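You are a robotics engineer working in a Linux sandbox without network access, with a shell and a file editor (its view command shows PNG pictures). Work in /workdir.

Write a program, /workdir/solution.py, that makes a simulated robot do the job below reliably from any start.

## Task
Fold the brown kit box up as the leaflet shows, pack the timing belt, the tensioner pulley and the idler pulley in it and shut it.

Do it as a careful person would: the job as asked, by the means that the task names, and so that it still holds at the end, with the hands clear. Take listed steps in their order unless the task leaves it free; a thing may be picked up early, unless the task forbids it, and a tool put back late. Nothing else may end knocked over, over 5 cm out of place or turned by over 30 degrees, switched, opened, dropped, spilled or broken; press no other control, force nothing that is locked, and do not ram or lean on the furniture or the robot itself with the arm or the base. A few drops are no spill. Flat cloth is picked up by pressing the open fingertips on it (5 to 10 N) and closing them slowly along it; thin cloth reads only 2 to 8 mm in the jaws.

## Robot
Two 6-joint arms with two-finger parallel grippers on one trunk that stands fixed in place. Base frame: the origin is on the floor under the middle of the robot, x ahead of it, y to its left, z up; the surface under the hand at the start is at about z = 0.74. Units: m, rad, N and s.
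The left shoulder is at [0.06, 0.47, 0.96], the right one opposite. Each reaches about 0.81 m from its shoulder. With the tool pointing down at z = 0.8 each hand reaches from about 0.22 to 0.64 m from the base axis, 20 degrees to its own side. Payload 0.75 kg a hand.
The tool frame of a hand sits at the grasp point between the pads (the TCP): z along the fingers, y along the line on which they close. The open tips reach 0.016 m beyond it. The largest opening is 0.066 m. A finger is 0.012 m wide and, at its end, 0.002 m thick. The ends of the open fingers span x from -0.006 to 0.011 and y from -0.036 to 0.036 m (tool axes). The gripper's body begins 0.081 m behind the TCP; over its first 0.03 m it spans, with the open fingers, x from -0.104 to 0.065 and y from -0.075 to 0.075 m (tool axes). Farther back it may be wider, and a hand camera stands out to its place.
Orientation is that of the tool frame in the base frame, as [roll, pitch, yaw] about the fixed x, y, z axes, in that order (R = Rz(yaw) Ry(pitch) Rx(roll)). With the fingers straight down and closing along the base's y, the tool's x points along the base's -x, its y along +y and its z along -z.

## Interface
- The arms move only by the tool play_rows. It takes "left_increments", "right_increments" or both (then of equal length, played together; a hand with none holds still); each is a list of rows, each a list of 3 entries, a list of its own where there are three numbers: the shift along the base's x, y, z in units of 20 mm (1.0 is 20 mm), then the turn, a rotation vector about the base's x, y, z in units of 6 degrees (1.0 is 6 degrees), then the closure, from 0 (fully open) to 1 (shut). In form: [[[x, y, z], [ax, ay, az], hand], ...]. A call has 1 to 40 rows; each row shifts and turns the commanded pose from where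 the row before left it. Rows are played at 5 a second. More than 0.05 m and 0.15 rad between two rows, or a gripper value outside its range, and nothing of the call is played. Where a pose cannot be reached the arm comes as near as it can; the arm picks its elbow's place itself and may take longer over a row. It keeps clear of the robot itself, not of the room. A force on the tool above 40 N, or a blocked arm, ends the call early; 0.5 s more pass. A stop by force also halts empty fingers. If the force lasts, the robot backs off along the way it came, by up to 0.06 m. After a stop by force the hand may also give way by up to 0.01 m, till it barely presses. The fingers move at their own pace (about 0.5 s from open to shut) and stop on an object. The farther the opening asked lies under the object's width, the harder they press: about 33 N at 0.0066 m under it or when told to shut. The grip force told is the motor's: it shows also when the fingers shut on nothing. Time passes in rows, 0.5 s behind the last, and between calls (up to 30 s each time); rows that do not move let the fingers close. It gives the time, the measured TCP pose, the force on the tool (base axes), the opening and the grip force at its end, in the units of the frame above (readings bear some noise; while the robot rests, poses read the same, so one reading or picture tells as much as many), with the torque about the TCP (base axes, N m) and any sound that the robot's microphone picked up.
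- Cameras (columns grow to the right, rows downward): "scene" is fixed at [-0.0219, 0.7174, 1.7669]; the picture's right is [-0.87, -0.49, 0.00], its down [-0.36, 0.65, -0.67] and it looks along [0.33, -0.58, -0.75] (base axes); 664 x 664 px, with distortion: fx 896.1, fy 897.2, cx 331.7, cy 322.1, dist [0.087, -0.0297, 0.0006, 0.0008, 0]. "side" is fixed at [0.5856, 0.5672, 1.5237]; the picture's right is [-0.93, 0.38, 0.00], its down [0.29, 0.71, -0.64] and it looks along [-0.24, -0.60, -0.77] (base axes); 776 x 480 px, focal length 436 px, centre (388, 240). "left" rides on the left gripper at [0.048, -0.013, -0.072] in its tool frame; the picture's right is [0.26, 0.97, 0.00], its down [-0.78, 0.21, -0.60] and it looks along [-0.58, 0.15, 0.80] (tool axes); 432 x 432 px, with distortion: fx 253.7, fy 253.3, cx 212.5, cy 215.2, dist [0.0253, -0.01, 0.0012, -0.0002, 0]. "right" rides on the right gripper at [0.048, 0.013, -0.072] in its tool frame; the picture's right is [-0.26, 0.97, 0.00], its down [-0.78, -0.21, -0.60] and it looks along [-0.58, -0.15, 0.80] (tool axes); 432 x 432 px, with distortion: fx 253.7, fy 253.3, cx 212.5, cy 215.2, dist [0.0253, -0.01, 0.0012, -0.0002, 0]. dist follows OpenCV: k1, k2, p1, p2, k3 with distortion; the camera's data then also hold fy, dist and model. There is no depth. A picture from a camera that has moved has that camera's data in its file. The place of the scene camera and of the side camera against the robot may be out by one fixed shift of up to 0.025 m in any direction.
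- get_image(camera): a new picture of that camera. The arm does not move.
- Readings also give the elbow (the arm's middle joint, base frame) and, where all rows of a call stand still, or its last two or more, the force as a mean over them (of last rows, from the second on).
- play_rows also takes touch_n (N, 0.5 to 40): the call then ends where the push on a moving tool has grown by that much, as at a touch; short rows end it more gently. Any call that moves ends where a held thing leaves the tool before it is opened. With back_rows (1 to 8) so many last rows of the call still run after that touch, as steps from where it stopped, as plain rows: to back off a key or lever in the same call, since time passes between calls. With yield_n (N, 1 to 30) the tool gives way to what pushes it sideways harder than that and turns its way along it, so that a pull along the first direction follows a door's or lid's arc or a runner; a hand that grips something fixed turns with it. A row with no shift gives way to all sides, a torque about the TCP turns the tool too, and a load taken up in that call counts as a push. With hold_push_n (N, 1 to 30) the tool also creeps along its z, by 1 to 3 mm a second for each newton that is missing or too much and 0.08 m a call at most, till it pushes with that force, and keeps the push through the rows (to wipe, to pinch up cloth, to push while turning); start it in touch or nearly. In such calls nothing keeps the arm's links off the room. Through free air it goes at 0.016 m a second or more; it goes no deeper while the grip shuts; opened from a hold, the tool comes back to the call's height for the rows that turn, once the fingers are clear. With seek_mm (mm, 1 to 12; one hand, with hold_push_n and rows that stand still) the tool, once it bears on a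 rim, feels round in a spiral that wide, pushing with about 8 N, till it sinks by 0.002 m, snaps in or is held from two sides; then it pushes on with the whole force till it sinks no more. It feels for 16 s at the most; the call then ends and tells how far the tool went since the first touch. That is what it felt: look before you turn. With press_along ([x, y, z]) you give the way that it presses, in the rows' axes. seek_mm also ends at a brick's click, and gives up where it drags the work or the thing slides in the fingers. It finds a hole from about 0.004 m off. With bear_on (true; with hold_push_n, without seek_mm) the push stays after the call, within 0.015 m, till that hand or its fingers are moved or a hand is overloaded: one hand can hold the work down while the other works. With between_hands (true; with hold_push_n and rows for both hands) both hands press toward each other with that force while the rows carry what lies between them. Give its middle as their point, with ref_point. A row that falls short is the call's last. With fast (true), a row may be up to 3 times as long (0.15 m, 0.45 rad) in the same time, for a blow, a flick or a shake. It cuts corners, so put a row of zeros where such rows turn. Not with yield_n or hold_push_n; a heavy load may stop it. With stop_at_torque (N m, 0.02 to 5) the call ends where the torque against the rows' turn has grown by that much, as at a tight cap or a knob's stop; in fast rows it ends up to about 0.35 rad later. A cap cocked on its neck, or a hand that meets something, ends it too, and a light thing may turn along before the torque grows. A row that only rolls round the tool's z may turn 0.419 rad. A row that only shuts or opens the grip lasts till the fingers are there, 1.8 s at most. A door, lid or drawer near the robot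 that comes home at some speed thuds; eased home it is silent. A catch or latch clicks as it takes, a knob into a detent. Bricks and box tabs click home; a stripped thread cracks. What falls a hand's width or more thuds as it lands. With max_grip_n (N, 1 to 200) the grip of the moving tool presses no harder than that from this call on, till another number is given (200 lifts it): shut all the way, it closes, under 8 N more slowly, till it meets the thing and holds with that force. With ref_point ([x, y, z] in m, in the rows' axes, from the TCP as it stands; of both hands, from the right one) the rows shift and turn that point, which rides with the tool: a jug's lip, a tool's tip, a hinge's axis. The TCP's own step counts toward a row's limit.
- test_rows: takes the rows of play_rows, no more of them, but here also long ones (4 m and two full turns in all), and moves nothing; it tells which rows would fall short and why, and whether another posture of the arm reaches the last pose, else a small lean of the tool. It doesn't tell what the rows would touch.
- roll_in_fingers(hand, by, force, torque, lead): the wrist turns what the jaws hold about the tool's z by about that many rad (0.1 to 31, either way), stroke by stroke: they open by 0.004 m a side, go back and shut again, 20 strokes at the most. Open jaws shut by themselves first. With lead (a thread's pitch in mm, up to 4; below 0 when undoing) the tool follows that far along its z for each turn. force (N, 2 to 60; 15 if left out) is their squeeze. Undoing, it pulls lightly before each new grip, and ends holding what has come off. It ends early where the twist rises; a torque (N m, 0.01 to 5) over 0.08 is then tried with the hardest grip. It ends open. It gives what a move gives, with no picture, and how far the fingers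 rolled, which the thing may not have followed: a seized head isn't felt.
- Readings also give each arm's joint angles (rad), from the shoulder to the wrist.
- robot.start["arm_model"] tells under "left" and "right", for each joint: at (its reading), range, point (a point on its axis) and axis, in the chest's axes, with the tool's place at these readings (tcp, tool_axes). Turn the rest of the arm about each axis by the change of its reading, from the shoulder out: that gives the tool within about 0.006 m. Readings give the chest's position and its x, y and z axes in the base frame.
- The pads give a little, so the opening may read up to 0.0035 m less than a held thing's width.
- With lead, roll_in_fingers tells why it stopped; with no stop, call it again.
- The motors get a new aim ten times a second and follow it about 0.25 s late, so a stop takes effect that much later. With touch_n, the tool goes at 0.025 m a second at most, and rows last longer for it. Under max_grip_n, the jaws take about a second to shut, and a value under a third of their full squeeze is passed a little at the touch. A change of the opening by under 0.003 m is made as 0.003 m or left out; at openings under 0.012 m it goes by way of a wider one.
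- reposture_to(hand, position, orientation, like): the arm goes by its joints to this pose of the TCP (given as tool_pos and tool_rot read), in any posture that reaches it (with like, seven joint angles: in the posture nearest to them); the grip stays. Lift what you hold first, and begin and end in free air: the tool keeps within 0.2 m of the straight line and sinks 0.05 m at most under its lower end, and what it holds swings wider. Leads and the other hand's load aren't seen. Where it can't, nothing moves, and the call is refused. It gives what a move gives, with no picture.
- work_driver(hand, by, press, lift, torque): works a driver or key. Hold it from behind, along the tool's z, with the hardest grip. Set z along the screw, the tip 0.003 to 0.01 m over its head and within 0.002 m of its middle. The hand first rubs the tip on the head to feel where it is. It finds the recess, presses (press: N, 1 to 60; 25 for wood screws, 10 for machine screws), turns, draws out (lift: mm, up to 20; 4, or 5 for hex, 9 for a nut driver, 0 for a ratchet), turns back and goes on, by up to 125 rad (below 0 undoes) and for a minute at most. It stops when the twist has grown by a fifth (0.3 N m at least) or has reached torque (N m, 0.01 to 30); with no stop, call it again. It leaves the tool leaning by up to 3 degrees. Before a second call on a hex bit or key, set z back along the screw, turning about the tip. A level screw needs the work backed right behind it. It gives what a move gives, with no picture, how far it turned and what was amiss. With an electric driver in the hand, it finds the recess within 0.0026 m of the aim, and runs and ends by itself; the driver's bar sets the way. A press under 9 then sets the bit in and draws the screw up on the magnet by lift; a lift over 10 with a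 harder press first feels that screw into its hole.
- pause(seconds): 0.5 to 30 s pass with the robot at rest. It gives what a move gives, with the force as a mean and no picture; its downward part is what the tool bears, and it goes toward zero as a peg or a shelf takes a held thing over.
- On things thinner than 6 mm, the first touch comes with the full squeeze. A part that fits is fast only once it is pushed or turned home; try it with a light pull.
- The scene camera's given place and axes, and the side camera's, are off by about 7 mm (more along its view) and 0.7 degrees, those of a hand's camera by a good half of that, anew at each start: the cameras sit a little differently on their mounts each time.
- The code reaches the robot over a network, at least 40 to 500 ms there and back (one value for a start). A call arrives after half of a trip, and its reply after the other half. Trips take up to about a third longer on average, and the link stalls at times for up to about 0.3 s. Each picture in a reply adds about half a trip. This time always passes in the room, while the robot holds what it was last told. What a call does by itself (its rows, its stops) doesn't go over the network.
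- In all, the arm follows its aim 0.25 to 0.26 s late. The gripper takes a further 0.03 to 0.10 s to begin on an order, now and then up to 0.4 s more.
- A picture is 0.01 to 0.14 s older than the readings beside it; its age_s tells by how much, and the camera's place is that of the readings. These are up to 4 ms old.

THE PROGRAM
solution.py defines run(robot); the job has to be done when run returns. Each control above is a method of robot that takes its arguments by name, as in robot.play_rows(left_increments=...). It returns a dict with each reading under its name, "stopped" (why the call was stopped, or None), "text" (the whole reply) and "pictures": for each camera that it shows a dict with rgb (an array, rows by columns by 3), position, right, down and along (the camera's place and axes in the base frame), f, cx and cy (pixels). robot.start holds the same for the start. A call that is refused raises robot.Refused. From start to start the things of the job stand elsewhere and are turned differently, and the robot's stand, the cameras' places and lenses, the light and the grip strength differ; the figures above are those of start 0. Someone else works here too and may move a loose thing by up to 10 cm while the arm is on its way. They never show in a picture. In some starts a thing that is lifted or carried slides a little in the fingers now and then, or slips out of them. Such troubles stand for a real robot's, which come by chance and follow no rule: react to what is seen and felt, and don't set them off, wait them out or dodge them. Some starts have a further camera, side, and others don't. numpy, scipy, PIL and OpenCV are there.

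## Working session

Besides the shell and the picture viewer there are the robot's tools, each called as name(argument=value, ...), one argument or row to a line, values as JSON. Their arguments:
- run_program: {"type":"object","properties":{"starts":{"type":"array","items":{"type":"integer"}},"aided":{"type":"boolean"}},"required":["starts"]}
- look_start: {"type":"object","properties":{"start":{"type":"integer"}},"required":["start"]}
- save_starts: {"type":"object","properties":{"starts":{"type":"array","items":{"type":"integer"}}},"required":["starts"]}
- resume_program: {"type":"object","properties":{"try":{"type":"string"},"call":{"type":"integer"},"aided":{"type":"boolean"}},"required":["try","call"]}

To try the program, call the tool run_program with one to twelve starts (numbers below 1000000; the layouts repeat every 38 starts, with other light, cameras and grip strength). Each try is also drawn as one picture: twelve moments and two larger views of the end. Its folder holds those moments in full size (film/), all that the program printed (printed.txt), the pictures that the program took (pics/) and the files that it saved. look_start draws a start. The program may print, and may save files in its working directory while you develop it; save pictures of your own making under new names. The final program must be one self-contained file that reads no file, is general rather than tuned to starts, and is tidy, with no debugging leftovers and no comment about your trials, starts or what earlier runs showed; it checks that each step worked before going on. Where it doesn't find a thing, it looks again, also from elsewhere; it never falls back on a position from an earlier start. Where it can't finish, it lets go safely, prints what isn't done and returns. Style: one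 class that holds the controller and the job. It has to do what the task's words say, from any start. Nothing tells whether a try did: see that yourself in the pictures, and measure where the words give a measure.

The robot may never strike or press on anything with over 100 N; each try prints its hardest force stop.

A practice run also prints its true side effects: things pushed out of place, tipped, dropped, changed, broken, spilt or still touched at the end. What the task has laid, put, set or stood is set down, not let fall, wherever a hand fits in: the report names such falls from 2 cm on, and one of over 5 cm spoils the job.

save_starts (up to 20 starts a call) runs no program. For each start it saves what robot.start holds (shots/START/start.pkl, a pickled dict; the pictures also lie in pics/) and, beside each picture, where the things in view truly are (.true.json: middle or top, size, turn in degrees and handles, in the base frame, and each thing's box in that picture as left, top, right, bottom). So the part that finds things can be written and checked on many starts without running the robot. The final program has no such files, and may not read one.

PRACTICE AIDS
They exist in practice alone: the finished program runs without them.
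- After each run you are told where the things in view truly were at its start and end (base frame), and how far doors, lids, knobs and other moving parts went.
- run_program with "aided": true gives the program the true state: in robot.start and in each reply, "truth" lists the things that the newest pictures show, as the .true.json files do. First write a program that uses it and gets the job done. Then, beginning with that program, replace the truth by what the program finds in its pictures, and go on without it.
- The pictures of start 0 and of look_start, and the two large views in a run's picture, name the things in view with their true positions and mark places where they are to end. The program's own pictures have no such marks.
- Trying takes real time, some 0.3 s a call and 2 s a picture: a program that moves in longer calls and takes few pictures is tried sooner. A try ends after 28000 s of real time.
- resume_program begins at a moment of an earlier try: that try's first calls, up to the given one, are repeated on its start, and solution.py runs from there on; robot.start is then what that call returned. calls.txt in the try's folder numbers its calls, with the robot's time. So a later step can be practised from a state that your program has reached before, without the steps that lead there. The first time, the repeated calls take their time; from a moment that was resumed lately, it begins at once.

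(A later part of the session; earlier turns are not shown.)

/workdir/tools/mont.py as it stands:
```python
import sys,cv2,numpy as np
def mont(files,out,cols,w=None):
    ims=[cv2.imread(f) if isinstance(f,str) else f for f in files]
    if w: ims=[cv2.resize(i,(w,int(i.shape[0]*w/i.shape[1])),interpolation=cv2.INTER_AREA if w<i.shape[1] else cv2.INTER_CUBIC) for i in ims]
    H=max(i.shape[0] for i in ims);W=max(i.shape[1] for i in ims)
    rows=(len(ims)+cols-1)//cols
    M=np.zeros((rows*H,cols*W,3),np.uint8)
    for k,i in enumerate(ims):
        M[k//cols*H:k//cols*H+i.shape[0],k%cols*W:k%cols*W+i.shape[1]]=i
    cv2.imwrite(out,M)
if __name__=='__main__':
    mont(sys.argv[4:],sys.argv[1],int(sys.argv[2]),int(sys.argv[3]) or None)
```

```bash
cd /workdir && cat src/50_pack.py src/70_job.py src/90_dev.py src/99_run.py mk.py; cat tools/lg.sh; cat tools/tt.py; cat tools/sub.py; cat exp/a.py
```

```text
    # ------------------------------------------------------------ handling the parts

    def grasp_axes(self, name, place):
        """Tool axes for taking a part: across the belt, or across the arm's reach for a pulley."""
        hand, point = PARTS[name].hand, np.array([*place[:2], BENCH])
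        R = self.reaching(hand, point, 0 if name == BELT else 6)
        if name != BELT:
            return R
        across = rot_z(place[2]) @ V
        return tool_axes(R[:, 2], across * np.sign(across @ R[:, 1]))

    @staticmethod
    def above(place, R, height):
        """The fingertips so high above where they take a part that lies at a place."""
        return Pose(np.array([*place[:2], BENCH + 0.005 + height]) - R @ TIP, R)

    def take(self, name, place):
        """Homes in on a part with the hand's camera, and grips it; gives its place and the tool's axes."""
        part = PARTS[name]
        for height, span in ((0.10, 0.13), (0.035, 0.04)):
            R = self.grasp_axes(name, place)
            self.approach(part.hand, OPENING, self.above(place, R, height))
            score, place = self.match_part(name, self.look(part.hand), place[:2], (span, span))
            if score < 0.68:
                raise Trouble(f"the {name} is no longer where it was")
        R = self.grasp_axes(name, place)
        self.move(part.hand, self.above(place, R, 0.028), self.above(place, R, 0), step=0.012)
        self.set_grip(part.hand, 0, max_grip_n=part.grip)
        self.wait(1)
        self.check_hold(name)
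        return place, R

    def check_hold(self, name):
        part = PARTS[name]
        if abs(self.opening(part.hand) - part.width + 0.0015) > 0.007:
            raise Trouble(f"the {name} isn't in the jaws")

    def transfer(self, name, place, goal, closing, floor=0.0, height=0.035):
        """Carries a part to a goal at that height and sets it down there, with the jaws along a line."""
        hand = PARTS[name].hand
        place, R = self.take(name, place)
        turns = [rot_z(np.arctan2(k * closing[1], k * closing[0]) - np.arctan2(R[1, 1], R[0, 1])) @ R for k in (1, -1)]
        end = min(turns, key=lambda Q: abs(self.inverse(hand, goal + 0.06 * UP, Q)[5]))
        try:
            self.move(hand, self.above(place, R, 0.02))
            self.set_down(name, goal, end, floor, height)
        except self.mishaps:
            self.set_down(name, place, R, 0.0, height)
            raise

    def set_down(self, name, place, R, floor, height):
        """Lifts the part in the jaws to that height, takes it to a place and lets go of it on the floor there."""
        hand = PARTS[name].hand
        self.check_hold(name)
        self.rise(hand, height / MM + 5)
        self.check_hold(name)
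        self.move(hand, self.within_reach(hand, self.above(place, R, height)), self.above(place, R, min(height, 0.06)))
        self.check_hold(name)
        self.move(hand, self.above(place, R, floor + 0.006), self.above(place, R, floor), step=0.012)
        self.set_grip(hand, min(PARTS[name].width + 0.011, OPENING), max_grip_n=200)
        self.move(hand, self.above(place, R, 0.06))

    def footprint(self, name, place):
        """Points along a part's middle line; it reaches half its width beyond them."""
        reach = (PARTS[name].length - PARTS[name].width) / 2
        return np.array([*place[:2], BENCH]) + np.outer(np.linspace(-reach, reach, 5), rot_z(place[2]) @ U)

    def clearance(self, name, place, box):
        """How far a part at a place is from the flat blank in that pose."""
        outline = self.world(OUTLINE, box)
        inside = max(cv2.pointPolygonTest(outline[:, :2].astype(np.float32), tuple(point[:2]), True)
                     for point in self.footprint(name, place))
        return -inside - PARTS[name].width / 2

    def is_awkward(self, name, place):
        """Whether a part lies so far away that it has to be taken anew before it goes into the box."""
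        return self.lean_for(PARTS[name].hand, np.array([*place[:2], BENCH])) > (4 if name == BELT else 16)

    def is_in_the_way(self, name, place):
        end, half = self.bench_pose(), PARTS[name].width / 2
        u, v, _ = ((self.footprint(name, place) - [*end[:2], BENCH]) @ self.box_axes(end[2])).T
        return (np.any((np.abs(u) < 0.185 + half) & (v > -0.255 - half) & (v < 0.375 + half))
                or min(self.clearance(name, place, box) for box in blend([self.box, end], 8)) < 0.008)

    def set_aside(self, name, places):
        """Moves a part to the nearest free spot at its hand's end of the bench.  A far pulley is taken with the
        tool leant outward; that lean is turned aside on the way, lest the wrist straighten."""
        m = np.sign(SHOULDER[PARTS[name].hand][1])
        farthest = max(m * place[1] for place in places.values())
        spots = [np.array([x, m * y, 0]) for x in np.arange(0.40 if name == BELT else 0.34, 0.59, 0.02)
                 for y in (0.40, 0.42, min(max(farthest, 0.42), 0.5))]

        def cost(spot):
            room = min([np.linalg.norm(spot[:2] - place[:2]) - 0.095 for other, place in places.items() if other != name]
                       + [self.clearance(name, spot, self.box) - 0.025, 0.0])
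            return np.linalg.norm(spot[:2] - places[name][:2]) - 30 * room

        spot = min(spots, key=cost)
        askew = 50 if name != BELT and self.is_awkward(name, places[name]) else 0
        self.transfer(name, places[name], np.array([*spot[:2], BENCH]), rot_z(np.radians(askew)) @ V)
        places[name] = spot

    def clear_bench(self):
        """Sets the parts aside that are in the way of the blank, or awkward to reach."""
        places = {name: self.find_part(name) for name in PARTS}
        for name in PARTS:
            if self.is_in_the_way(name, places[name]) or self.is_awkward(name, places[name]):
                self.set_aside(name, places)

    def is_inside(self, name, place):
        u, v, _ = np.abs(self.local(self.footprint(name, place))).max(0) + PARTS[name].width / 2 / MM
        return u < 92 and v < 92

    def pack(self, name):
        """Puts a part in the box: the belt in the half on the robot's left, the pulleys in the other."""
        hand = PARTS[name].hand
        self.park("left" if hand == "right" else "right")
        place = self.find_part(name)
        if not self.is_inside(name, place):
            if self.is_awkward(name, place):
                places = {other: self.find_part(other) for other in PARTS if PARTS[other].hand == hand}
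                self.set_aside(name, places)
                place = places[name]
            u = {BELT: 0, TENSIONER: -38, IDLER: 40}[name]
            goal = self.world((u, 38 if hand == self.back else -32, 0))
            self.transfer(name, place, goal, self.heading(V if name == BELT else U), CARD * MM,
                          0.225 if hand == self.back else 0.075)
            score, place = self.match_part(name, self.look(hand), goal[:2], (0.05, 0.05))
            if score < 0.6 or not self.is_inside(name, place):
                raise Trouble(f"the {name} isn't in the box")
        self.packed.add(name)

    # -------------------------------------------------------------------- the job

    def achieve(self, aim, done, step, *args, watch=(), tries=3):
        """Does a step and looks at the box, till that shows the step done or, with nothing to show, it ran through."""
        for _ in range(tries):
            if done and done():
                return
            former, through = dict(self.folds), True
            try:
                step(*args)
            except self.mishaps as trouble:
                print(f"Trouble on the way to {aim}: {trouble}.")
                self.let_go()
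                through = False
            self.fit_box(self.overlook(), watch, former)
            if done() if done else through:
                return
        raise Trouble(f"could not {aim}")

    def fold(self, panel, least, step, *args, also=(), tries=3):
        """Does a step till a panel stands at an angle of at least so many degrees."""
        def attempt():
            if self.folds["front wall"] < 8 and not self.is_in_place(3):
                self.place_blank()
            step(*args)

        name = panel if isinstance(panel, str) else ("near " if panel[1] == NEAR else "far ") + panel[0]
        self.achieve(f"fold the {name}", lambda: self.folds[panel] >= least, attempt, watch=(panel, *also), tries=tries)

    def is_in_place(self, latitude=1):
        return np.all(np.abs(self.box - self.bench_pose()) < np.multiply((0.01, 0.012, 0.05), latitude))

    def is_rolled(self):
        return self.folds["front wall"] > 82 and self.folds["wall top"] + self.folds["inner wall"] > 140

    def is_shut(self):
        return self.folds["back wall"] > 82 and self.folds["back wall"] + self.folds["lid"] > 176

    def place_blank(self):
        self.achieve("slide the blank into place", self.is_in_place, self.slide_blank, tries=4)

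    def lay_out(self):
        for hand in HANDS:
            self.reset(hand)
        self.achieve("find the blank", None, self.survey, 0.19)
        self.achieve("clear the bench", None, self.clear_bench, tries=4)
        self.place_blank()
        self.achieve("measure the blank", None, self.survey, 0.10)

    def fold_tray(self):
        for k in (NEAR, FAR):
            ears = ("front ear", k), ("back ear", k)
            self.fold(ears[0], 14, self.pick_up_ear, k, tries=5)
            self.fold(("side", k), 14, self.lift_side, k, also=ears[:1])
            self.fold(("side", k), 76, self.sweep_side, k, also=ears)
        for k in (FAR, NEAR):
            self.fold(("front ear", k), 68, self.turn_ear, k)
        for k in (FAR, NEAR):
            self.fold(("back ear", k), 68, self.sweep_ear, k)
        self.fold("front wall", 8, self.lift_front)
        self.achieve("lock the front wall", lambda: self.clicks >= 2, self.lock_front,
                     watch=("front wall", "wall top", "inner wall"), tries=4)
        self.locked.update(ROLLED)
        self.folds.update(ROLLED)

    def fold_lid(self):
        self.fold("back wall", 28, self.raise_back, also=("lid",))
        for k in (NEAR, FAR):
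            self.fold(("wing", k), 65, self.turn_wing, k)
        for k in (FAR, NEAR):
            with suppress(Trouble):
                self.fold(("wing", k), 87, self.pinch_wing, k, tries=2)
            self.fold(("wing", k), 82, self.pinch_wing, k, tries=2)
        self.fold("flap", 52, self.bend_flap)

    def fill(self):
        for name in PARTS:
            self.achieve(f"pack the {name}", lambda: name in self.packed, self.pack, name, tries=4)

    def shut(self):
        self.achieve("shut the lid", self.is_shut, self.shut_lid, watch=("back wall", "lid", "flap"))

    def work(self):
        stages = [("laying the blank out", self.lay_out), ("folding the sides, ears and front wall", self.fold_tray),
                  ("folding the back wall, wings and flap", self.fold_lid), ("packing the parts", self.fill),
                  ("shutting the lid", self.shut)]
        for done, (_, stage) in enumerate(stages):
            try:
                stage()
            except self.mishaps as trouble:
                self.let_go()
                print(f"Gave up: {trouble}. Not done: {'; '.join(name for name, _ in stages[done:])}.")
                return
        print("The box is folded, packed and shut.")


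import pickle, base64, zlib, copy, sys, traceback
np.set_printoptions(precision=1, suppress=True, linewidth=200)
SHORT = {'front wall':'fw','wall top':'wt','inner wall':'iw','back wall':'bw','lid':'lid','flap':'flap','side':'s','front ear':'fe','back ear':'be','wing':'w'}
def short(n): return SHORT[n] if isinstance(n, str) else SHORT[n[0]] + 'NF'[n[1] > 0]
STATE = None; CHEAT = False; STOP = None; PROBE = ()
class Stop(Exception): pass
class Dev(KitBoxJob):
    def __init__(s, robot):
        s.truth = {}; s.piclog = []; s.count = 0; s.skip = 0; s.depth = 0; s.logf = open('log.txt', 'w'); s.stepname = ''
        super().__init__(robot if 'scene' in robot.start.get('pictures', {}) else type('R', (), {'start': dict(robot.start, pictures={'scene': 0}), 'Refused': robot.Refused}))
        s.robot = robot; s.reading = dict(robot.start); s.note(robot.start)
    def log(s, *a): print(*a, file=s.logf, flush=True)
    def note(s, r):
        if r.get('truth'):
            for t in s.truth.values(): t['stale'] = t.get('stale', 0) + 1
        for t in r.get('truth') or []: s.truth[t['name'].replace('brown kit box ', '')] = dict(t)
        w, l, b = (s.truth.get(n) for n in ('back wall', 'lid', 'brown kit box'))
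        if l and b and not l.get('stale') and (not w or w.get('stale')):
            yaw = np.radians(b['yaw']); d = (np.array(l['centre']) - b['centre']) * 1e3; a = np.radians(l['now'])
            s.truth['back wall'] = dict(now=np.degrees(np.arctan2(d[2], d[:2] @ [-np.sin(yaw), np.cos(yaw)] - 91.6) - np.arctan2(86.5 * np.sin(a), 48 + 86.5 * np.cos(a))), centre=[0, 0, 0], derived=True)
        ex = [l for l in (r.get('text') or '').split('\n') if l and not l.startswith(('t:', 'left_', 'right_', 'chest ', 'left joints allow', 'right joints allow', 'truth', 'stops so far'))]
        if ex: s.log('   >>', ' | '.join(ex)[:120])
        return super().note(r)
    def look(s, name):
        g = s.robot.get_image
        class Rb:
            def get_image(_, camera):
                r = g(camera=camera); s.note({'truth': r.get('truth')}); return r
        rb = s.robot; s.robot = Rb()
        try: return super().look(name)
        finally: s.robot = rb
    def state(s):
        return copy.deepcopy({k: {h: tuple(g) for h, g in v.items()} if k == 'goal' else v for k, v in s.__dict__.items() if k not in ('robot', 'sightings', 'piclog', 'reading', 'truth', 'logf', 'skip', 'depth', 'mishaps')})
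    def mark(s, tag):
        s.note(s.robot.pause(seconds=0.5))
        pickle.dump((s.reading['t'], s.state()), open(f'state_{tag}.pkl', 'wb'))
    def restore(s):
        s.__dict__.update(pickle.loads(zlib.decompress(base64.b64decode(STATE)))); s.sightings = []
        s.goal = {h: Pose(*g) for h, g in s.goal.items()}; s.skip, s.count = s.count, 0
    def tname(s, n):
        if isinstance(n, str): return {'flap': 'lid flap'}.get(n, n)
        return ('left ' if n[1] * s.sense < 0 else 'right ') + {'wing': 'lid wing'}.get(n[0], n[0])
    def true(s, n, age=3):
        t = s.truth.get(s.tname(n), {}); return t.get('now', np.nan) if t.get('stale', 0) <= age else np.nan
    def true_box(s):
        b = s.truth.get('brown kit box')
        if not b or s.box is None: return None
        t = np.array([*b['centre'][:2], np.radians(b['yaw'])]); t[2] = s.box[2] + (t[2] - s.box[2] + np.pi) % (2 * np.pi) - np.pi
        if not hasattr(s, 'off'): s.off = (s.box - t) * [1, 1, 0]
        return t + s.off
    def reset(s, hand):
        if s.count >= s.skip: super().reset(hand)
    def survey(s, h):
        super().survey(h); s.__dict__.pop('off', None); s.true_box(); s.log('survey', s.box * [1e3, 1e3, 57.3], getattr(s, 'off', np.zeros(3)) * 1e3)
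        for n in HANDS: s.log('  ', n, s.errors[n] * 1e3)
        pickle.dump([(b, [{k: v for k, v in p.items() if k != 'colours'} for p in P]) for b, P in s.sightings], open('survey.pkl', 'wb'))
    def achieve(s, aim, done, step, *args, **k):
        if s.depth: return super().achieve(aim, done, step, *args, **k)
        s.count += 1
        if s.count <= s.skip: return
        if STOP and s.count > STOP: raise Stop()
        if done and done(): return
        s.count -= 1; s.mark(s.count + 1); s.count += 1; s.stepname = step.__name__
        if s.stepname == 'attempt': c = dict(zip(step.__code__.co_freevars, (x.cell_contents for x in step.__closure__))); s.stepname = c['step'].__name__ + str(list(c['args']))
        s.log(f"{s.count} {s.stepname} {' '.join(map(str, args))} t={s.reading['t']:.0f}")
        s.depth += 1
        try: super().achieve(aim, done, step, *args, **k)
        finally: s.depth -= 1
    def let_go(s):
        s.log('   TROUBLE', sys.exc_info()[1], [f.name + ':' + str(f.lineno) for f in traceback.extract_tb(sys.exc_info()[2])][1:4]); super().let_go()
    def play(s, ways, retries=3, **o):
        try: super().play(ways, retries, **o)
        finally:
            f = sys._getframe(1)
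            while f.f_code.co_name in ('move', 'go', 'move_both', 'set_grip', 'approach', 'grip_card', 'release_card'): f = f.f_back
            if s.box is not None and f.f_code.co_name not in ('survey', 'overlook', 'rise', 'find_part', 'play', 'park'):
                o = f'      .{f.f_code.co_name}:{f.f_lineno}'
                for h in ways: o += f" {'FB'[h == s.back]}{s.fingertip(h)} e{s.local(s.pose(h)[0]) - s.local(s.goal[h][0])} F{np.round(np.array(s.reading[h + '_contact_force']) @ s.box_axes(s.box[2])).astype(int)} g{s.opening(h) * 1e3:.1f}"
                s.log(o, s.truthline(0))
    def truthline(s, age=3):
        t = s.true_box()
        if t is None: return ''
        return f"| box {np.round(s.local([*t[:2], BENCH])[:2]).astype(int)} {np.degrees(t[2] - s.box[2]) * s.sense:.0f} " + ' '.join(f'{short(n)}{s.true(n, age):.0f}' for n in list(PANELS)[1:] if abs(s.true(n, age)) > 1.5)
    def fit_box(s, pictures, watch, former):
        before = s.state(); t = s.true_box()
        s.piclog.append(dict(pictures=[{k: v for k, v in p.items() if k != 'colours'} for p in pictures], watch=watch, former=former, state=before, box=t, folds={n: s.true(n) for n in list(PANELS)[1:]}, step=f'{s.count} {s.stepname}'))
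        if CHEAT:
            s.log('   true', s.truthline()); s.box = t
            s.folds.update({n: s.true(n) for n in list(PANELS)[1:] if np.isfinite(s.true(n))})
        else:
            was = s.box; super().fit_box(pictures, watch, former); now, s.box = s.box, was; d = np.r_[s.local([*now[:2], BENCH])[:2], np.degrees(now[2] - was[2]) * s.sense]; s.box = now
            s.log('   seen', d.round().astype(int), ' '.join(f'{short(n)}{a:.0f}' + (f'({s.true(n):.0f})' if abs(s.true(n) - a) > 3 else '') for n, a in s.folds.items() if n in watch or abs(a - former[n]) > 3 or abs(s.true(n) - a) > 5), s.truthline().split(']')[0][6:])
    def match_part(s, name, picture, centre, span):
        score, place = super().match_part(name, picture, centre, span); t = s.truth.get(name)
        s.log(f"      match {name} {picture['name']} {score:.2f}", np.array(place) * [1e3, 1e3, 57.3], (np.array(place[:2]) - t['centre'][:2] - s.off[:2]) * 1e3 if t else '')
        return score, place
def run(robot):
    s = Dev(robot)
    if STATE: s.restore()
    try: experiment(s) if 'experiment' in globals() else s.work()
    except Stop: s.look('scene'); s.count -= 1; s.mark('stop')
    finally: pickle.dump(s.piclog, open('pics.pkl', 'wb'))
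    print('steps', s.count)


def run(robot):
    KitBoxJob(robot).work()
#!/usr/bin/env python3
"""mk.py final | [from=RUN:TAG] [exp=FILE] [CHEAT=True] [STOP=n]"""
import sys,glob,pickle,zlib,base64
src=''.join(open(f).read() for f in sorted(glob.glob('/workdir/src/[0-8]*.py')))
if sys.argv[1:]==['final']:
    src+=open('/workdir/src/99_run.py').read()
else:
    src+=open('/workdir/src/90_dev.py').read()
    for a in sys.argv[1:]:
        k,v=a.split('=')
        if k=='exp': src+=open(v).read()
        elif k=='from':
            r,tag=v.split(':'); r=glob.glob(f'/workdir/runs/{r}*')[0]
            t,st=pickle.load(open(f'{r}/state_{tag}.pkl','rb'))
            src+='\nSTATE=%r\n'%base64.b64encode(zlib.compress(pickle.dumps(st)))
            L=[l.split() for l in open(f'{r}/calls.txt')]
            print('resume',r.split('/')[-1],[l[0] for l in L if l[3]=='pause' and abs(float(l[1])-t)<0.15])
        else: src+=f'\n{k}={v}\n'
open('/workdir/solution.py','w').write(src); compile(src,'solution.py','exec')
#!/bin/bash
# brief log of runs
for r in "$@"; do for d in /workdir/runs/$r*; do echo "== $d"; grep -v '^      \.' $d/log.txt | grep -v 'held thing left\|^   left \[\|^   right \[' | awk '/^      match/{ if ($0 ~ /(scene|side|left|right) 0\.[0-7]/ ) m=m" "$(3)":"$(4)":"$(5); next} {if(m){print "      low"m; m=""} print}' | cut -c1-150 | awk '/^[0-9]/{printf "\n%s",$0; next}{sub(/^ +/," | "); printf "%s",$0}'; echo; done; done
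"""tt.py run [cams=..] [i,j]: tracker against truth"""
import sys,time; sys.path.insert(0,'/workdir/tools')
from ds import *
opt=dict(a.split('=') for a in sys.argv[1:] if '=' in a)
for k in opt:
    if k.isupper(): setattr(S,k,eval(opt[k]))
tiles=[]; allp=[]; alla=[]
for run in [a for a in sys.argv[1:] if '=' not in a]:
    D=load(run); known={n:0.0 for n in S.PANELS}; K=[]
    for i,d in enumerate(D):
        for n in d['watch']: known[n]=np.nan
        known.update({n:a for n,a in d['folds'].items() if np.isfinite(a)}); K.append(dict(known))
    for i,d in enumerate(D):
        if 'i' in opt and str(i) not in opt['i'].split(','): continue
        s=job(d['state']); src=d; T=K[i]
        if 'fail' in opt:
            if not i or not d['watch']: continue
            src=D[i-1]; T=K[i-1]; s.box=src['box']+[0.002,-0.002,0.01]
        if 'shift' in opt: r=np.random.default_rng(i); a=r.uniform(0,6.28); s.box=s.box+[0.1*np.cos(a),0.1*np.sin(a),r.uniform(-.3,.3)]
        P=[p for p in src['pictures'] if p['name'] not in opt.get('no','').split(',')]; before=dict(s.folds)
        t=time.time(); s.fit_box(P,d['watch'],d.get('former') or {n:a if np.isfinite(a) else before[n] for n,a in K[max(i-1,0)].items()}); t=time.time()-t
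        e=np.r_[s.local([*src['box'][:2],0.74])[:2]*-1,np.degrees(s.box[2]-src['box'][2])*s.sense]; allp.append(e)
        w=' '.join(f"{S.short(n)}{s.folds[n]:.0f}/{T[n]:.0f}" for n in d['watch']); alla+=[s.folds[n]-T[n] for n in d['watch']]
        o=' '.join(f"{S.short(n)}{s.folds[n]:.0f}/{T[n]:.0f}" for n in list(S.PANELS)[1:] if n not in d['watch'] and abs(s.folds[n]-T[n])>3.5)
        if 'q' not in opt or np.abs(e).max()>3 or any(abs(s.folds[n]-T[n])>4 for n in d['watch']): print(f"{run} {i:2d} {d['step']:16s} {t:.1f}s",e.round(1),w,'|',o)
        if 'draw' in opt: tiles+=[crop(s,p,draw(s,p,2 if p['name'] not in S.HANDS else 1),2) for p in P]
print('pose mean',np.mean(allp,0).round(1),'sd',np.std(allp,0).round(1),'angles median',np.nanmedian(np.abs(alla)).round(1),'max',np.nanmax(np.abs(alla)).round(1))
if tiles: mont(tiles,'/workdir/v/a.png',4,432)
def sub(f,a,b,n=1):
    f='/workdir/src/'+f if '/' not in f else f
    s=open(f).read(); assert s.count(a)>=1,(f,a); open(f,'w').write(s.replace(a,b) if n==0 else s.replace(a,b,n))
def experiment(s):
    s.skip = 0
    tf = s.tuck_flap; n = [0]
    def tuck():
        n[0] += 1
        if n[0] == 1:
            s.move(s.back, *map(s.lid_pose, (63, 66, 69, 72, 76, 80))); s.wait(5); raise Trouble('test')
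        if n[0] == 2:
            s.felt_lid = lambda: 85
        tf(); s.__dict__.pop('felt_lid', None); s.log('felt', s.felt_lid())
    s.tuck_flap = tuck
    s.state = lambda: {}
    s.shut()
```

```bash
cd /workdir && ls runs | tail -12 && grep -n -A60 '^5 ' runs/065_start119/log.txt | cut -c1-170 | head -90
```

```text
058_start9
059_start0
059_start16
060_start0
061_start0
062_start0
063_start0
064_start16
065_start119
065_start161
065_start218
065_start232
53:5 pick_up_ear[-1]  t=349
54-      .pin:765 B[ 4.8 61.8 13.1] e[-0.1  1.8 -0.8] F[-3  3  4] g0.0 | box [-1  1] -1 
55-      .pin:766 B[ 6.4 60.3  5.7] e[1.3 0.2 0.7] F[-7  8 22] g0.0 | box [-1  1] -1 
56-      .pick_up_ear:847 F[-117.7 -120.    14.1] e[0.2 1.  1.2] F[1 2 2] g65.8 | box [0 0] -1 
57-      .pick_up_ear:848 F[-119.  -121.2    2.2] e[-1.  -0.2 -0.7] F[0 1 8] g65.8 | box [0 0] -1 
58-      .pick_up_ear:850 F[-118.3 -121.1    2.4] e[ 0.3 -0.1  0.2] F[ -3 -10  19] g66.0 | box [0 0] -1 
59-      .pick_up_ear:850 F[-117.9 -121.3    2.4] e[ 0.5 -0.4  0.3] F[ -6 -11  18] g66.0 | box [0 0] -1 
60-      .pick_up_ear:850 F[-117.4 -121.2    2.7] e[ 0.8 -0.2  0.5] F[-10 -13  17] g66.0 | box [0 0] -1 
61-      .pick_up_ear:853 F[-118.1  -95.    60.6] e[ 0.1 -0.2 -1. ] F[ 4  4 -3] g65.8 | box [0 0] -1 
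62-   seen [ 2 -2  0] feN2 [-2  1
63-      .pick_up_ear:847 F[-116.3 -121.5   13.6] e[ 1.6 -0.4  0.7] F[2 0 2] g65.8 | box [-1  1] -1 
64-      .pick_up_ear:848 F[-118.5 -121.9    2.4] e[-0.6 -0.8 -0.5] F[ 1 -1  5] g65.5 | box [-1  1] -1 
65-      .pick_up_ear:850 F[-118.5 -121.6    2.4] e[-0.  -0.1 -0. ] F[-1 -8 14] g66.0 | box [-1  1] -1 
66-      .pick_up_ear:850 F[-117.6 -121.7    2.8] e[ 0.6 -0.3  0.5] F[-4 -9 20] g66.0 | box [-1  1] -1 
67-      .pick_up_ear:850 F[-117.6 -121.7    2.8] e[ 0.3 -0.2  0.4] F[ -7 -10  12] g66.0 | box [-1  1] -1 
68-      .pick_up_ear:853 F[-117.4  -95.5   61.9] e[ 0.7 -0.2 -0.1] F[ 3  3 -2] g65.8 | box [-1  1] -1 
69-   seen [0 0 0] feN0 [-1  0
70-      .pick_up_ear:847 F[-117.3 -121.5   14.5] e[ 0.5 -0.5  1.6] F[3 0 2] g65.8 | box [-1  0] -1 
71-      .pick_up_ear:848 F[-119.  -121.2    2.5] e[-1.  -0.2 -0.4] F[-1 -2  9] g65.8 | box [-1  0] -1 
72-      .pick_up_ear:850 F[-118.3 -121.4    2.7] e[ 0.5 -0.3  0.2] F[-1 -8 15] g66.0 | box [-1  0] -1 
73-      .pick_up_ear:850 F[-118.1 -121.3    2.8] e[ 0.5 -0.2  0.3] F[-3 -8 17] g66.0 | box [-1  0] -1 
74-      .pick_up_ear:850 F[-118.1 -121.3    2.8] e[ 0.4 -0.2  0.3] F[ -6 -11  15] g66.0 | box [-1  0] -1 
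75-      .pick_up_ear:853 F[-119.6  -94.9   62. ] e[-1.   0.1  0. ] F[ 1  2 -3] g65.8 | box [-1  0] -1 
76-   seen [ 0 -1  0] feN1 [-1  0
77-      .pick_up_ear:847 F[-115.7 -121.    15. ] e[2.3 0.  2.1] F[1 1 2] g65.8 | box [-1  0] -1 
78-      .pick_up_ear:848 F[-118.7 -121.5    2.3] e[-0.8 -0.5 -0.6] F[0 0 9] g65.8 | box [-1  0] -1 
79-      .pick_up_ear:850 F[-118.6 -121.3    2.4] e[0.3 0.1 0.1] F[-2 -9 18] g66.0 | box [-1  0] -1 
80-      .pick_up_ear:850 F[-117.7 -121.4    2.6] e[ 1.  -0.4  0.4] F[ -5 -13  20] g66.0 | box [-1  0] -1 
81-      .pick_up_ear:850 F[-117.7 -121.3    2.6] e[ 0.5 -0.1  0.3] F[ -9 -14  15] g66.0 | box [-1  0] -1 
82-      .pick_up_ear:853 F[-118.6  -93.9   61.2] e[-0.3  1.1 -0.6] F[ 3  4 -2] g65.8 | box [-1  0] -1 
83-   seen [0 0 0] feN1 [-1  0
84-      .pick_up_ear:847 F[-117.6 -121.3   14.1] e[ 0.3 -0.3  1.2] F[0 1 2] g65.8 | box [-1  0] -1 
85-      .pick_up_ear:848 F[-119.4 -122.4    2.5] e[-1.4 -1.3 -0.4] F[ 0 -1 10] g65.8 | box [-1  0] -1 
86-      .pick_up_ear:850 F[-118.7 -120.     2.9] e[0.6 2.1 0.3] F[ 0 -3  4] g66.0 | box [-1  0] -1 
87-      .pick_up_ear:850 F[-118.1 -115.1    3.1] e[0.7 4.5 0.7] F[-4 -7  5] g66.0 | box [-1  0] -1 
88-      .pick_up_ear:850 F[-118.1 -114.9    2.5] e[0.3 0.  0. ] F[ -7 -14   8] g66.0 | box [-1  0] -1 
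89-      .pick_up_ear:853 F[-118.9  -90.4   60.2] e[-0.5 -1.8 -1.7] F[ 2  1 -2] g65.8 | box [-1  0] -1 feN22
90-   seen [0 0 0] feN23 [-2  0
91-6 lift_side[-1]  t=483
92-      .lift_side:863 F[-133.2 -142.4   32.7] e[-2.1 -1.6 -0.4] F[-2 -1  2] g65.8 | box [-2  0] -1 feN22
93-      .lift_side:864 F[-129.1  -97.8   13.3] e[ 1.8  0.7 -0.5] F[0 2 0] g1.8 | box [0 1] -1 sN2 feN50
94-      .lift_side:870 F[-109.   -98.4   32.8] e[ 0.2  0.1 -2.9] F[-5  0 -2] g1.8 | box [0 1] -1 sN50 feN51
95-      .lift_side:872 F[-120.2  -98.7   25.6] e[ 2.4 -0.2 -1.6] F[ 4  0 -5] g1.8 | box [0 1] -1 sN26 feN51
96-      .lift_side:873 F[-113.5 -134.8   73.7] e[ 3.2  1.  -0.1] F[ 4  1 -2] g19.8 | box [0 1] -1 sN26 feN32
97-   seen [1 1 0] sN26 feN32 [-2  0
98-7 sweep_side[-1]  t=516
99-      .sweep_side:897 F[-118.8  -58.7   15.4] e[1.  1.6 1.8] F[1 1 2] g65.5 | box [-2  0] -0 sN26 feN32
100-      .sweep_side:901 F[-71.  -61.5  45.1] e[-4.8 -1.2 -4.1] F[-8 -5 -2] g66.0 | box [ 1 -1] 1 sN78 feN32
101-      .sweep_side:903 F[-103.8  -89.    38.4] e[-1.1  3.8 -1.2] F[ 2  5 -6] g65.8 | box [3 0] 2 sN80 feN-20
102-      .sweep_side:904 F[-27.7 -58.4  28.6] e[-1.3  1.7  8.9] F[-7 -6 22] g65.5 | box [3 0] 2 sN152 feN-45 beN-44
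103-      .sweep_side:907 F[-74.9 -59.5  43.8] e[ 0.5  0.7 -0.8] F[ 4  4 -3] g65.5 | box [3 0] 2 sN95 feN-43 beN-43
104-   seen [4 1 2] sN97 feN-43 beN-43 [-2  0
105-8 pick_up_ear[1]  t=558
106-      .pick_up_ear:847 F[ 117.5 -120.9   15.4] e[-0.3  0.2  2.6] F[2 0 2] g65.5 | box [-2  0] -0 sN95 beN-43
107-      .pick_up_ear:848 F[ 115.3 -121.9    2.8] e[-2.3 -0.8 -0. ] F[-5 -2  8] g65.8 | box [-2  0] -0 sN95 beN-43
108-      .pick_up_ear:850 F[ 116.7 -117.2    3.5] e[1.4 4.5 0.5] F[5 0 2] g66.0 | box [-2  0] -0 sN95 beN-43
109-      .pick_up_ear:850 F[ 117.  -116.9    3.4] e[0.3 0.1 0.2] F[-10 -10   6] g66.0 | box [-2  0] -0 sN95 beN-43
110-      .pick_up_ear:850 F[ 117.3 -116.8    3.2] e[0.7 0.1 0.1] F[-10 -11   6] g66.0 | box [-2  0] -0 sN95 beN-43
111-      .pick_up_ear:853 F[118.7 -93.7  60.5] e[ 1.8 -3.3 -2.1] F[ 7  5 -2] g65.5 | box [-1  0] -0 sN95 beN-43 feF20
112-   seen [0 0 0] feF20 [-1  0
113-9 lift_side[1]  t=584
```

```bash
cd /workdir && for r in 161 232 218; do grep 'pick_up_ear:' runs/065_start$r/log.txt | cut -c1-120; echo; done; cat tools/ds.py
```

```text
      .pick_up_ear:847 F[-117.3 -121.4   13.2] e[ 0.7 -0.2  0.4] F[1 1 2] g66.0 | box [ 2 -3] 0 
      .pick_up_ear:848 F[-118.4 -121.7    2.5] e[-0.5 -0.6 -0.3] F[0 0 6] g66.0 | box [ 2 -3] 0 
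      .pick_up_ear:850 F[-117.2 -120.3    3.3] e[1.1 1.3 0.5] F[-1 -4  8] g66.0 | box [ 2 -3] 0 
      .pick_up_ear:850 F[-116.5 -118.2    3.4] e[0.9 2.  0.4] F[-5 -9  4] g66.0 | box [ 2 -3] 0 
      .pick_up_ear:850 F[-116.3 -118.1    3. ] e[ 0.6  0.  -0.2] F[ -7 -11   7] g66.0 | box [ 2 -3] 0 
      .pick_up_ear:853 F[-116.7  -93.    60.8] e[ 0.1 -1.1 -1.6] F[ 3  4 -2] g66.0 | box [ 2 -3] 0 feN22
      .pick_up_ear:847 F[ 117.6 -120.    14.6] e[-0.1  1.1  1.8] F[1 0 1] g65.6 | box [0 0] 0 sN96 beN-44
      .pick_up_ear:848 F[ 117.2 -120.9    3.5] e[-0.5  0.2  0.7] F[ 0  0 10] g65.6 | box [0 0] 0 sN96 beN-44
      .pick_up_ear:850 F[ 117.9 -115.8    4. ] e[0.4 4.8 0.3] F[4 0 1] g66.0 | box [0 0] 0 sN96 beN-44
      .pick_up_ear:850 F[ 118.6 -115.4    3.9] e[0.6 0.3 0.1] F[-10 -10   8] g66.0 | box [0 0] 0 sN96 beN-44
      .pick_up_ear:850 F[ 119.1 -115.1    3.8] e[ 0.7  0.2 -0. ] F[-11  -9   7] g66.0 | box [0 0] 0 sN96 beN-44
      .pick_up_ear:853 F[119.5 -91.6  61.6] e[ 0.7 -2.8 -1.5] F[ 8  5 -2] g65.6 | box [0 0] 0 sN96 beN-44 feF20

      .pick_up_ear:847 F[-118.  -121.1   14.3] e[-0.  -0.   1.4] F[1 1 1] g65.7 | box [ 1 -1] 0 
      .pick_up_ear:848 F[-118.4 -121.5    1.6] e[-0.4 -0.5 -1.3] F[1 1 7] g65.7 | box [ 1 -1] 0 
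      .pick_up_ear:850 F[-118.  -121.3    1.9] e[ 0.5 -0.1  0.1] F[-3 -9 18] g66.0 | box [ 1 -1] 0 
      .pick_up_ear:850 F[-118.  -121.2    1.8] e[ 0.4 -0.1  0.1] F[ -6 -14  20] g66.0 | box [ 1 -2] 0 
      .pick_up_ear:850 F[-117.8 -121.1    1.9] e[ 0.7 -0.1  0.3] F[ -6 -16  21] g66.0 | box [ 1 -2] 0 
      .pick_up_ear:853 F[-118.5  -93.3   59.7] e[-0.1  1.3 -1.3] F[ 3  5 -2] g65.7 | box [ 1 -2] -1 feN21
      .pick_up_ear:847 F[ 116.9 -120.5   14.3] e[-0.8  0.5  1.5] F[1 0 2] g65.7 | box [-1  0] -1 sN95 beN-43
      .pick_up_ear:848 F[ 115.6 -121.3    3.7] e[-2.  -0.2  0.9] F[-6 -1  8] g65.7 | box [-1  0] -1 sN95 beN-43
      .pick_up_ear:850 F[ 116.8 -114.5    4.5] e[1.  6.3 0.7] F[ 4 -1 -1] g66.0 | box [-1  0] -1 sN95 beN-43
      .pick_up_ear:850 F[ 117.6 -114.7    4. ] e[ 0.4 -0.3 -0.1] F[-7 -9  3] g66.0 | box [-1  0] 0 sN95 beN-43
      .pick_up_ear:850 F[ 118.  -114.3    3.8] e[0.4 0.3 0.1] F[-10 -10   5] g66.0 | box [-1  0] 0 sN95 beN-43
      .pick_up_ear:853 F[118.3 -88.3  62.9] e[ 0.4 -0.4 -0.2] F[ 7  6 -3] g65.7 | box [0 1] 0 sN95 beN-43 feF21

      .pick_up_ear:847 F[-120.  -121.1   12.3] e[-2.1 -0.2 -0.6] F[2 1 1] g66.0 | box [ 0 -1] -0 
      .pick_up_ear:848 F[-120.  -122.6    2.4] e[-1.8 -1.6 -0.5] F[-3 -2  8] g66.0 | box [ 0 -1] -0 
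      .pick_up_ear:850 F[-116.9 -118.3    3.5] e[2.7 3.9 1. ] F[ 0 -1  3] g66.0 | box [ 0 -1] -0 
      .pick_up_ear:850 F[-116.8 -117.7    2.8] e[0.6 0.4 0.2] F[ -6 -12   8] g66.0 | box [ 0 -1] -0 
      .pick_up_ear:850 F[-116.7 -117.5    2.6] e[0.3 0.1 0. ] F[ -7 -13   4] g66.0 | box [ 0 -1] -0 
      .pick_up_ear:853 F[-116.4  -93.6   60.7] e[ 0.5 -2.4 -1.4] F[ 2  3 -2] g66.0 | box [ 1 -1] -0 feN21
      .pick_up_ear:847 F[ 118.5 -119.7   15. ] e[0.8 1.4 2.2] F[1 0 1] g65.8 | box [0 0] -0 sN95 beN-42
      .pick_up_ear:848 F[ 117.8 -119.7    4.2] e[0.1 1.3 1.4] F[2 1 9] g65.8 | box [0 0] -0 sN95 beN-42
      .pick_up_ear:850 F[ 117.3 -116.4    4.3] e[-0.6  3.   0.2] F[-4 -5  5] g66.0 | box [0 0] -0 sN95 beN-42
      .pick_up_ear:850 F[ 117.4 -116.1    4.2] e[0.2 0.3 0.1] F[ -7 -10   2] g66.0 | box [0 0] -0 sN95 beN-42
      .pick_up_ear:850 F[ 117.7 -116.     4.2] e[0.5 0.  0.1] F[-6 -9  4] g66.0 | box [0 0] -0 sN95 beN-42
      .pick_up_ear:853 F[118.7 -91.4  61.3] e[ 1.2 -1.7 -2.2] F[ 8  5 -3] g65.8 | box [0 0] 1 sN95 beN-42 feF22

import sys,pickle,numpy as np,cv2,glob,copy
sys.path.insert(0,'/workdir'); sys.path.insert(0,'/workdir/tools')
import solution as S
from mont import mont
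def conv(p):
    if 'lens' not in p:
        p['lens']=K=np.array([[p['f'],0,p['cx']],[0,p.get('fy',p['f']),p['cy']],[0,0,1]])
        p['rgb']=cv2.undistort(np.ascontiguousarray(p['rgb']),K,np.zeros(5) if p.get('dist') is None else np.array(p['dist'],float)); p['position']=np.array(p['position'])
    return p
def load(run):
    D=pickle.load(open(glob.glob(f'/workdir/runs/{run}*/pics.pkl')[0],'rb'))
    for d in D: [conv(p) for p in d['pictures']]
    if 'card_colour' not in D[0]['state']:
        d=D[0]; s=job(d['state']); s.box=d['box']; cc={}
        for p in d['pictures']:
            g=np.stack([*np.meshgrid(np.linspace(-70,70,15),np.linspace(-150,300,30)),np.zeros((30,15))],-1)
            v=s.sample(s.colours(p)[2]+2,s.project(p,s.world(g))).reshape(-1,3); v=v[v.max(1)>90]; cc[p['name']]=(np.median(np.log(v[:,0]/v[:,2])),np.median(v.max(1))) if len(v) else (0.66,150)
        for d in D: d['state']['card_colour']=cc
    return D
def job(state,cls=None):
    s=(cls or S.KitBoxJob).__new__(cls or S.KitBoxJob); s.__dict__.update(copy.deepcopy(state)); s.__dict__.setdefault('locked',set(S.ROLLED) if s.count>14 else set()); return s
def truth_job(d):
    s=job(d['state']); s.box=d['box']; s.folds.update({n:a for n,a in d['folds'].items() if np.isfinite(a)}); return s
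def draw(s,p,scale=1,col=(0,255,0),im=None):
    if im is None: im=cv2.resize(np.ascontiguousarray(p['rgb'][...,::-1]),None,fx=scale,fy=scale,interpolation=cv2.INTER_CUBIC)
    for n,(R,t) in s.placements().items():
        c=S.PANELS[n][3]; P=np.concatenate([np.linspace(a,b,8) for a,b in zip(c,np.roll(c,-1,0))])
        px=(s.project(p,s.world(np.c_[P,np.full(len(P),1.5)]@R.T+t))+0.5)*scale-0.5
        cv2.polylines(im,[np.round(px*8).astype(np.int32)],True,col,1,cv2.LINE_AA,3)
    return im
def crop(s,p,im,scale,size=432):
    if p['name'] in S.HANDS: return im
    c=s.project(p,s.world((0,30,30)))*scale; r=int(p['lens'][0,0]*0.24/np.linalg.norm(s.world((0,0,0))-p['position'])*scale)
    return cv2.resize(cv2.getRectSubPix(im,(2*r,2*r),tuple(map(float,c))),(size,size),interpolation=cv2.INTER_AREA)
```

```bash
cd /workdir && grep -n -A75 '^25 ' runs/065_start119/log.txt | cut -c1-150 | sed 's/| box.*//' | head -100; cat runs/065_start119/printed.txt | head -20
```

```text
265:25 pack timing belt t=1274
266-      match timing belt left 0.97 [405.5 462.   28. ] [-6.5 -0.6]
267-      .take:1248 B[ -2.3 450.9 106.1] e[0.4 0.4 1.1] F[1 0 2] g65.5 
268-      match timing belt left 0.98 [405.5 462.   28. ] [-6.5 -0.6]
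269-      .take:1248 B[ -2.1 450.2  39.9] e[ 0.7 -0.3 -0.1] F[0 1 2] g65.5 
270-      match timing belt left 0.96 [405.5 462.   28. ] [-6.5 -0.6]
271-      .take:1253 B[ -2.6 450.9   4.5] e[ 0.1  0.3 -0.5] F[1 0 2] g65.5 
272-      .take:1254 B[ -4.8 451.    3.2] e[-2.   0.4 -1.8] F[1 0 3] g40.8 
273-      .transfer:1271 B[ -4.8 451.2  21.5] e[-1.9  0.7 -3.5] F[-1  0 -4] g41.9 
274-   >> stopped in row 1 (left hand): the held thing left the tool; the commanded pose is now the measured one
275-   TROUBLE the timing belt isn't in the jaws ['pack:1352', 'transfer:1274', 'set_down:1280']
276-      .let_go:800 B[ -8.9 454.6 225.4] e[-2.9  1.2 -1.5] F[ 5 -1  1] g16.1 
277-      .let_go:801 B[ -9.5 455.5 273.9] e[-3.8  2.2 -3. ] F[ 0  0 -4] g16.1 
278-      .let_go:800 F[ -56.  -481.7  218.8] e[ 3.1  0.5 -2. ] F[-3  0  0] g66.0 
279-      .let_go:801 F[ -55.9 -481.9  267. ] e[ 3.   0.3 -3.8] F[-1 -1 -3] g66.0 
280-   seen [0 0 0] bw43(38) lid-0(7) [-1  0
281-      match timing belt left 0.98 [405.5 463.5  30. ] [-5.5 -1.1]
282-      .take:1248 B[ -3.1 451.5 106.1] e[ 1.3 -1.1  1.1] F[1 0 3] g65.8 
283-      match timing belt left 0.98 [404.  463.5  30. ] [-7.  -1.1]
284-      .take:1248 B[ -4.8 452.3  39.6] e[ 1.1 -0.2 -0.4] F[2 0 2] g65.8 
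285-      match timing belt left 0.96 [404.  463.5  30. ] [-7.  -1.1]
286-      .take:1253 B[ -5.7 453.6   4.8] e[ 0.2  1.1 -0.2] F[1 0 2] g65.8 
287-      .take:1254 B[ -7.3 454.4   3.2] e[-1.4  1.9 -1.8] F[2 0 4] g40.8 
288-      .transfer:1271 B[ -8.1 454.4  21.8] e[-2.1  1.9 -3.2] F[ 0  1 -4] g40.8 
289-   >> stopped in row 5 (left hand): the held thing left the tool; the commanded pose is now the measured one
290-   TROUBLE the timing belt isn't in the jaws ['pack:1352', 'transfer:1274', 'set_down:1280']
291-      .let_go:800 B[ -8.4 453.  224.4] e[-1.2 -0.  -2.3] F[1 0 2] g16.1 
292-      .let_go:801 B[ -7.7 453.8 274.3] e[-0.8  0.8 -2.3] F[ 0  1 -3] g16.1 
293-      .let_go:800 F[ -57.6 -482.6  223.6] e[ 0.6 -0.1 -1. ] F[-4  0 -1] g66.0 
294-      .let_go:801 F[ -57.7 -482.8  272.8] e[ 0.6 -0.3 -1.8] F[ 0  0 -3] g66.0 
295-   seen [0 0 0] bw43(38) lid-0(7) wF94(88) [-1  0
296-      match timing belt left 0.99 [402.5 462.   46. ] [-6.5 -1.6]
297-      .take:1248 B[ -5.5 451.7 105.9] e[1.8 0.7 0.9] F[1 0 2] g65.8 
298-      match timing belt left 0.98 [402.5 462.   46. ] [-6.5 -1.6]
299-      .take:1248 B[ -6.5 450.5  40.4] e[ 0.8 -0.4  0.4] F[1 0 3] g65.8 
300-      match timing belt left 0.96 [401.  460.5  46. ] [-8.  -3.1]
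301-      .take:1253 B[ -8.8 449.3   4.8] e[-0.1 -0.1 -0.2] F[1 1 2] g65.8 
302-      .take:1254 B[-12.  448.6   2.3] e[-3.2 -0.8 -2.7] F[0 0 2] g40.8 
303-      .transfer:1271 B[-12.1 449.3  21.4] e[-3.2 -0.2 -3.6] F[-1 -1 -4] g42.1 
304-   >> stopped in row 1 (left hand): the held thing left the tool; the commanded pose is now the measured one
305-   TROUBLE the timing belt isn't in the jaws ['pack:1352', 'transfer:1274', 'set_down:1280']
306-      .let_go:800 B[-12.8 452.6 223.2] e[-1.7  1.  -2.9] F[6 0 1] g16.1 
307-      .let_go:801 B[-13.4 453.9 273.3] e[-2.2  2.4 -2.7] F[ 0  0 -3] g16.1 
308-      .let_go:800 F[ -58.9 -482.9  222.7] e[ 0.7  0.2 -0.2] F[-3  1 -1] g66.0 
309-      .let_go:801 F[ -59.8 -483.6  270.7] e[-0.5 -0.6 -2.2] F[-1 -1 -3] g66.0 
310-   seen [0 0 0] bw43(38) lid-0(7) wF93(88) [-1 -1
311-      match timing belt left 0.98 [401.  460.5  48. ] [-7.  -1.1]
312-      .take:1248 B[ -7.5 449.2 106.6] e[1.3 0.2 1.6] F[0 0 2] g66.0 
313-      match timing belt left 0.98 [401.  460.5  48. ] [-7.  -1.1]
314-      .take:1248 B[ -7.7 448.4  39.4] e[ 1.  -0.5 -0.6] F[2 1 2] g66.0 
315-      match timing belt left 0.96 [401. 459.  48.] [-7.  -2.6]
316-      .take:1253 B[ -8.3 446.5   4.7] e[ 0.4 -0.9 -0.3] F[1 0 2] g66.0 
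317-      .take:1254 B[ -9.7 446.6   3.5] e[-0.9 -0.8 -1.5] F[1 2 5] g40.8 
318-      .transfer:1271 B[-10.7 446.8  22.6] e[-1.8 -0.6 -2.5] F[-1  0 -5] g40.8 
319-      .set_down:1283 B[-3.7 35.7 65.2] e[-3.7 -2.3  0.2] F[1 0 1] g40.8 
320-      .set_down:1285 B[-3.8 35.2  9.2] e[-3.8 -2.8  1.2] F[-1  0  4] g40.8 
321-      .set_down:1286 B[-5.2 36.5  7. ] e[-5.1 -1.5 -1. ] F[-2  2  2] g53.8 
322-      .set_down:1287 B[-3.5 36.3 64. ] e[-3.5 -1.8 -1. ] F[ 0  1 -2] g53.8 
323-      match timing belt left 0.97 [399.8  48.   -2. ] [0.8 0.4]
324-   seen [0 0 0] bw43(38) lid-0(7) [-1 -1
325-26 pack tensioner pulley t=1469
326-      match tensioner pulley right 0.40 [ 539. -558.    0.] [ 203.  -160.6]
327-      match tensioner pulley scene 0.81 [ 338. -399.    0.] [ 2.  -1.6]
328-      .take:1248 F[ -49.3 -412.5  105.8] e[ 1.6 -0.6  0.8] F[1 0 2] g66.0 
329-      match tensioner pulley right 0.86 [ 339.5 -399.     0. ] [ 3.5 -1.6]
330-      .take:1248 F[ -49.4 -411.8   40. ] e[-0.  0. -0.] F[1 1 2] g66.0 
331-      match tensioner pulley right 0.86 [ 339.5 -400.5    0. ] [ 3.5 -3.1]
332-      .take:1253 F[ -49.6 -413.5    5.2] e[-0.3 -0.2  0.2] F[0 0 2] g66.0 
333-      .take:1254 F[ -50.8 -414.3    3.3] e[-1.5 -1.  -1.7] F[0 1 5] g53.3 
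334-      .transfer:1271 F[ -52.5 -414.9   21.6] e[-2.9 -1.5 -3.4] F[-1  0 -5] g53.3 
335-      .set_down:1283 F[-42.1 -38.2  57.2] e[-4.  -5.9 -7.8] F[-3 -6 -2] g53.3 
336-      .set_down:1285 F[-39.1 -33.6   6.1] e[-1.1 -1.5 -1.9] F[1 1 0] g53.3 
337-      .set_down:1286 F[-39.1 -33.7   5.4] e[-1.1 -1.6 -2.6] F[ 0 -1  1] g65.3 
338-      .set_down:1287 F[-39.9 -32.2  63.6] e[-1.8 -0.2 -1.4] F[ 0 -1 -3] g65.3 
339-      match tensioner pulley right 0.85 [360.1 -19.6   0. ] [-0.9 -1.2]
340-   seen [0 0 0] bw43(38) lid-0(7) [-1  0
Trouble on the way to pack the timing belt: the timing belt isn't in the jaws.
Trouble on the way to pack the timing belt: the timing belt isn't in the jaws.
Trouble on the way to pack the timing belt: the timing belt isn't in the jaws.
The box is folded, packed and shut.
steps 28
```

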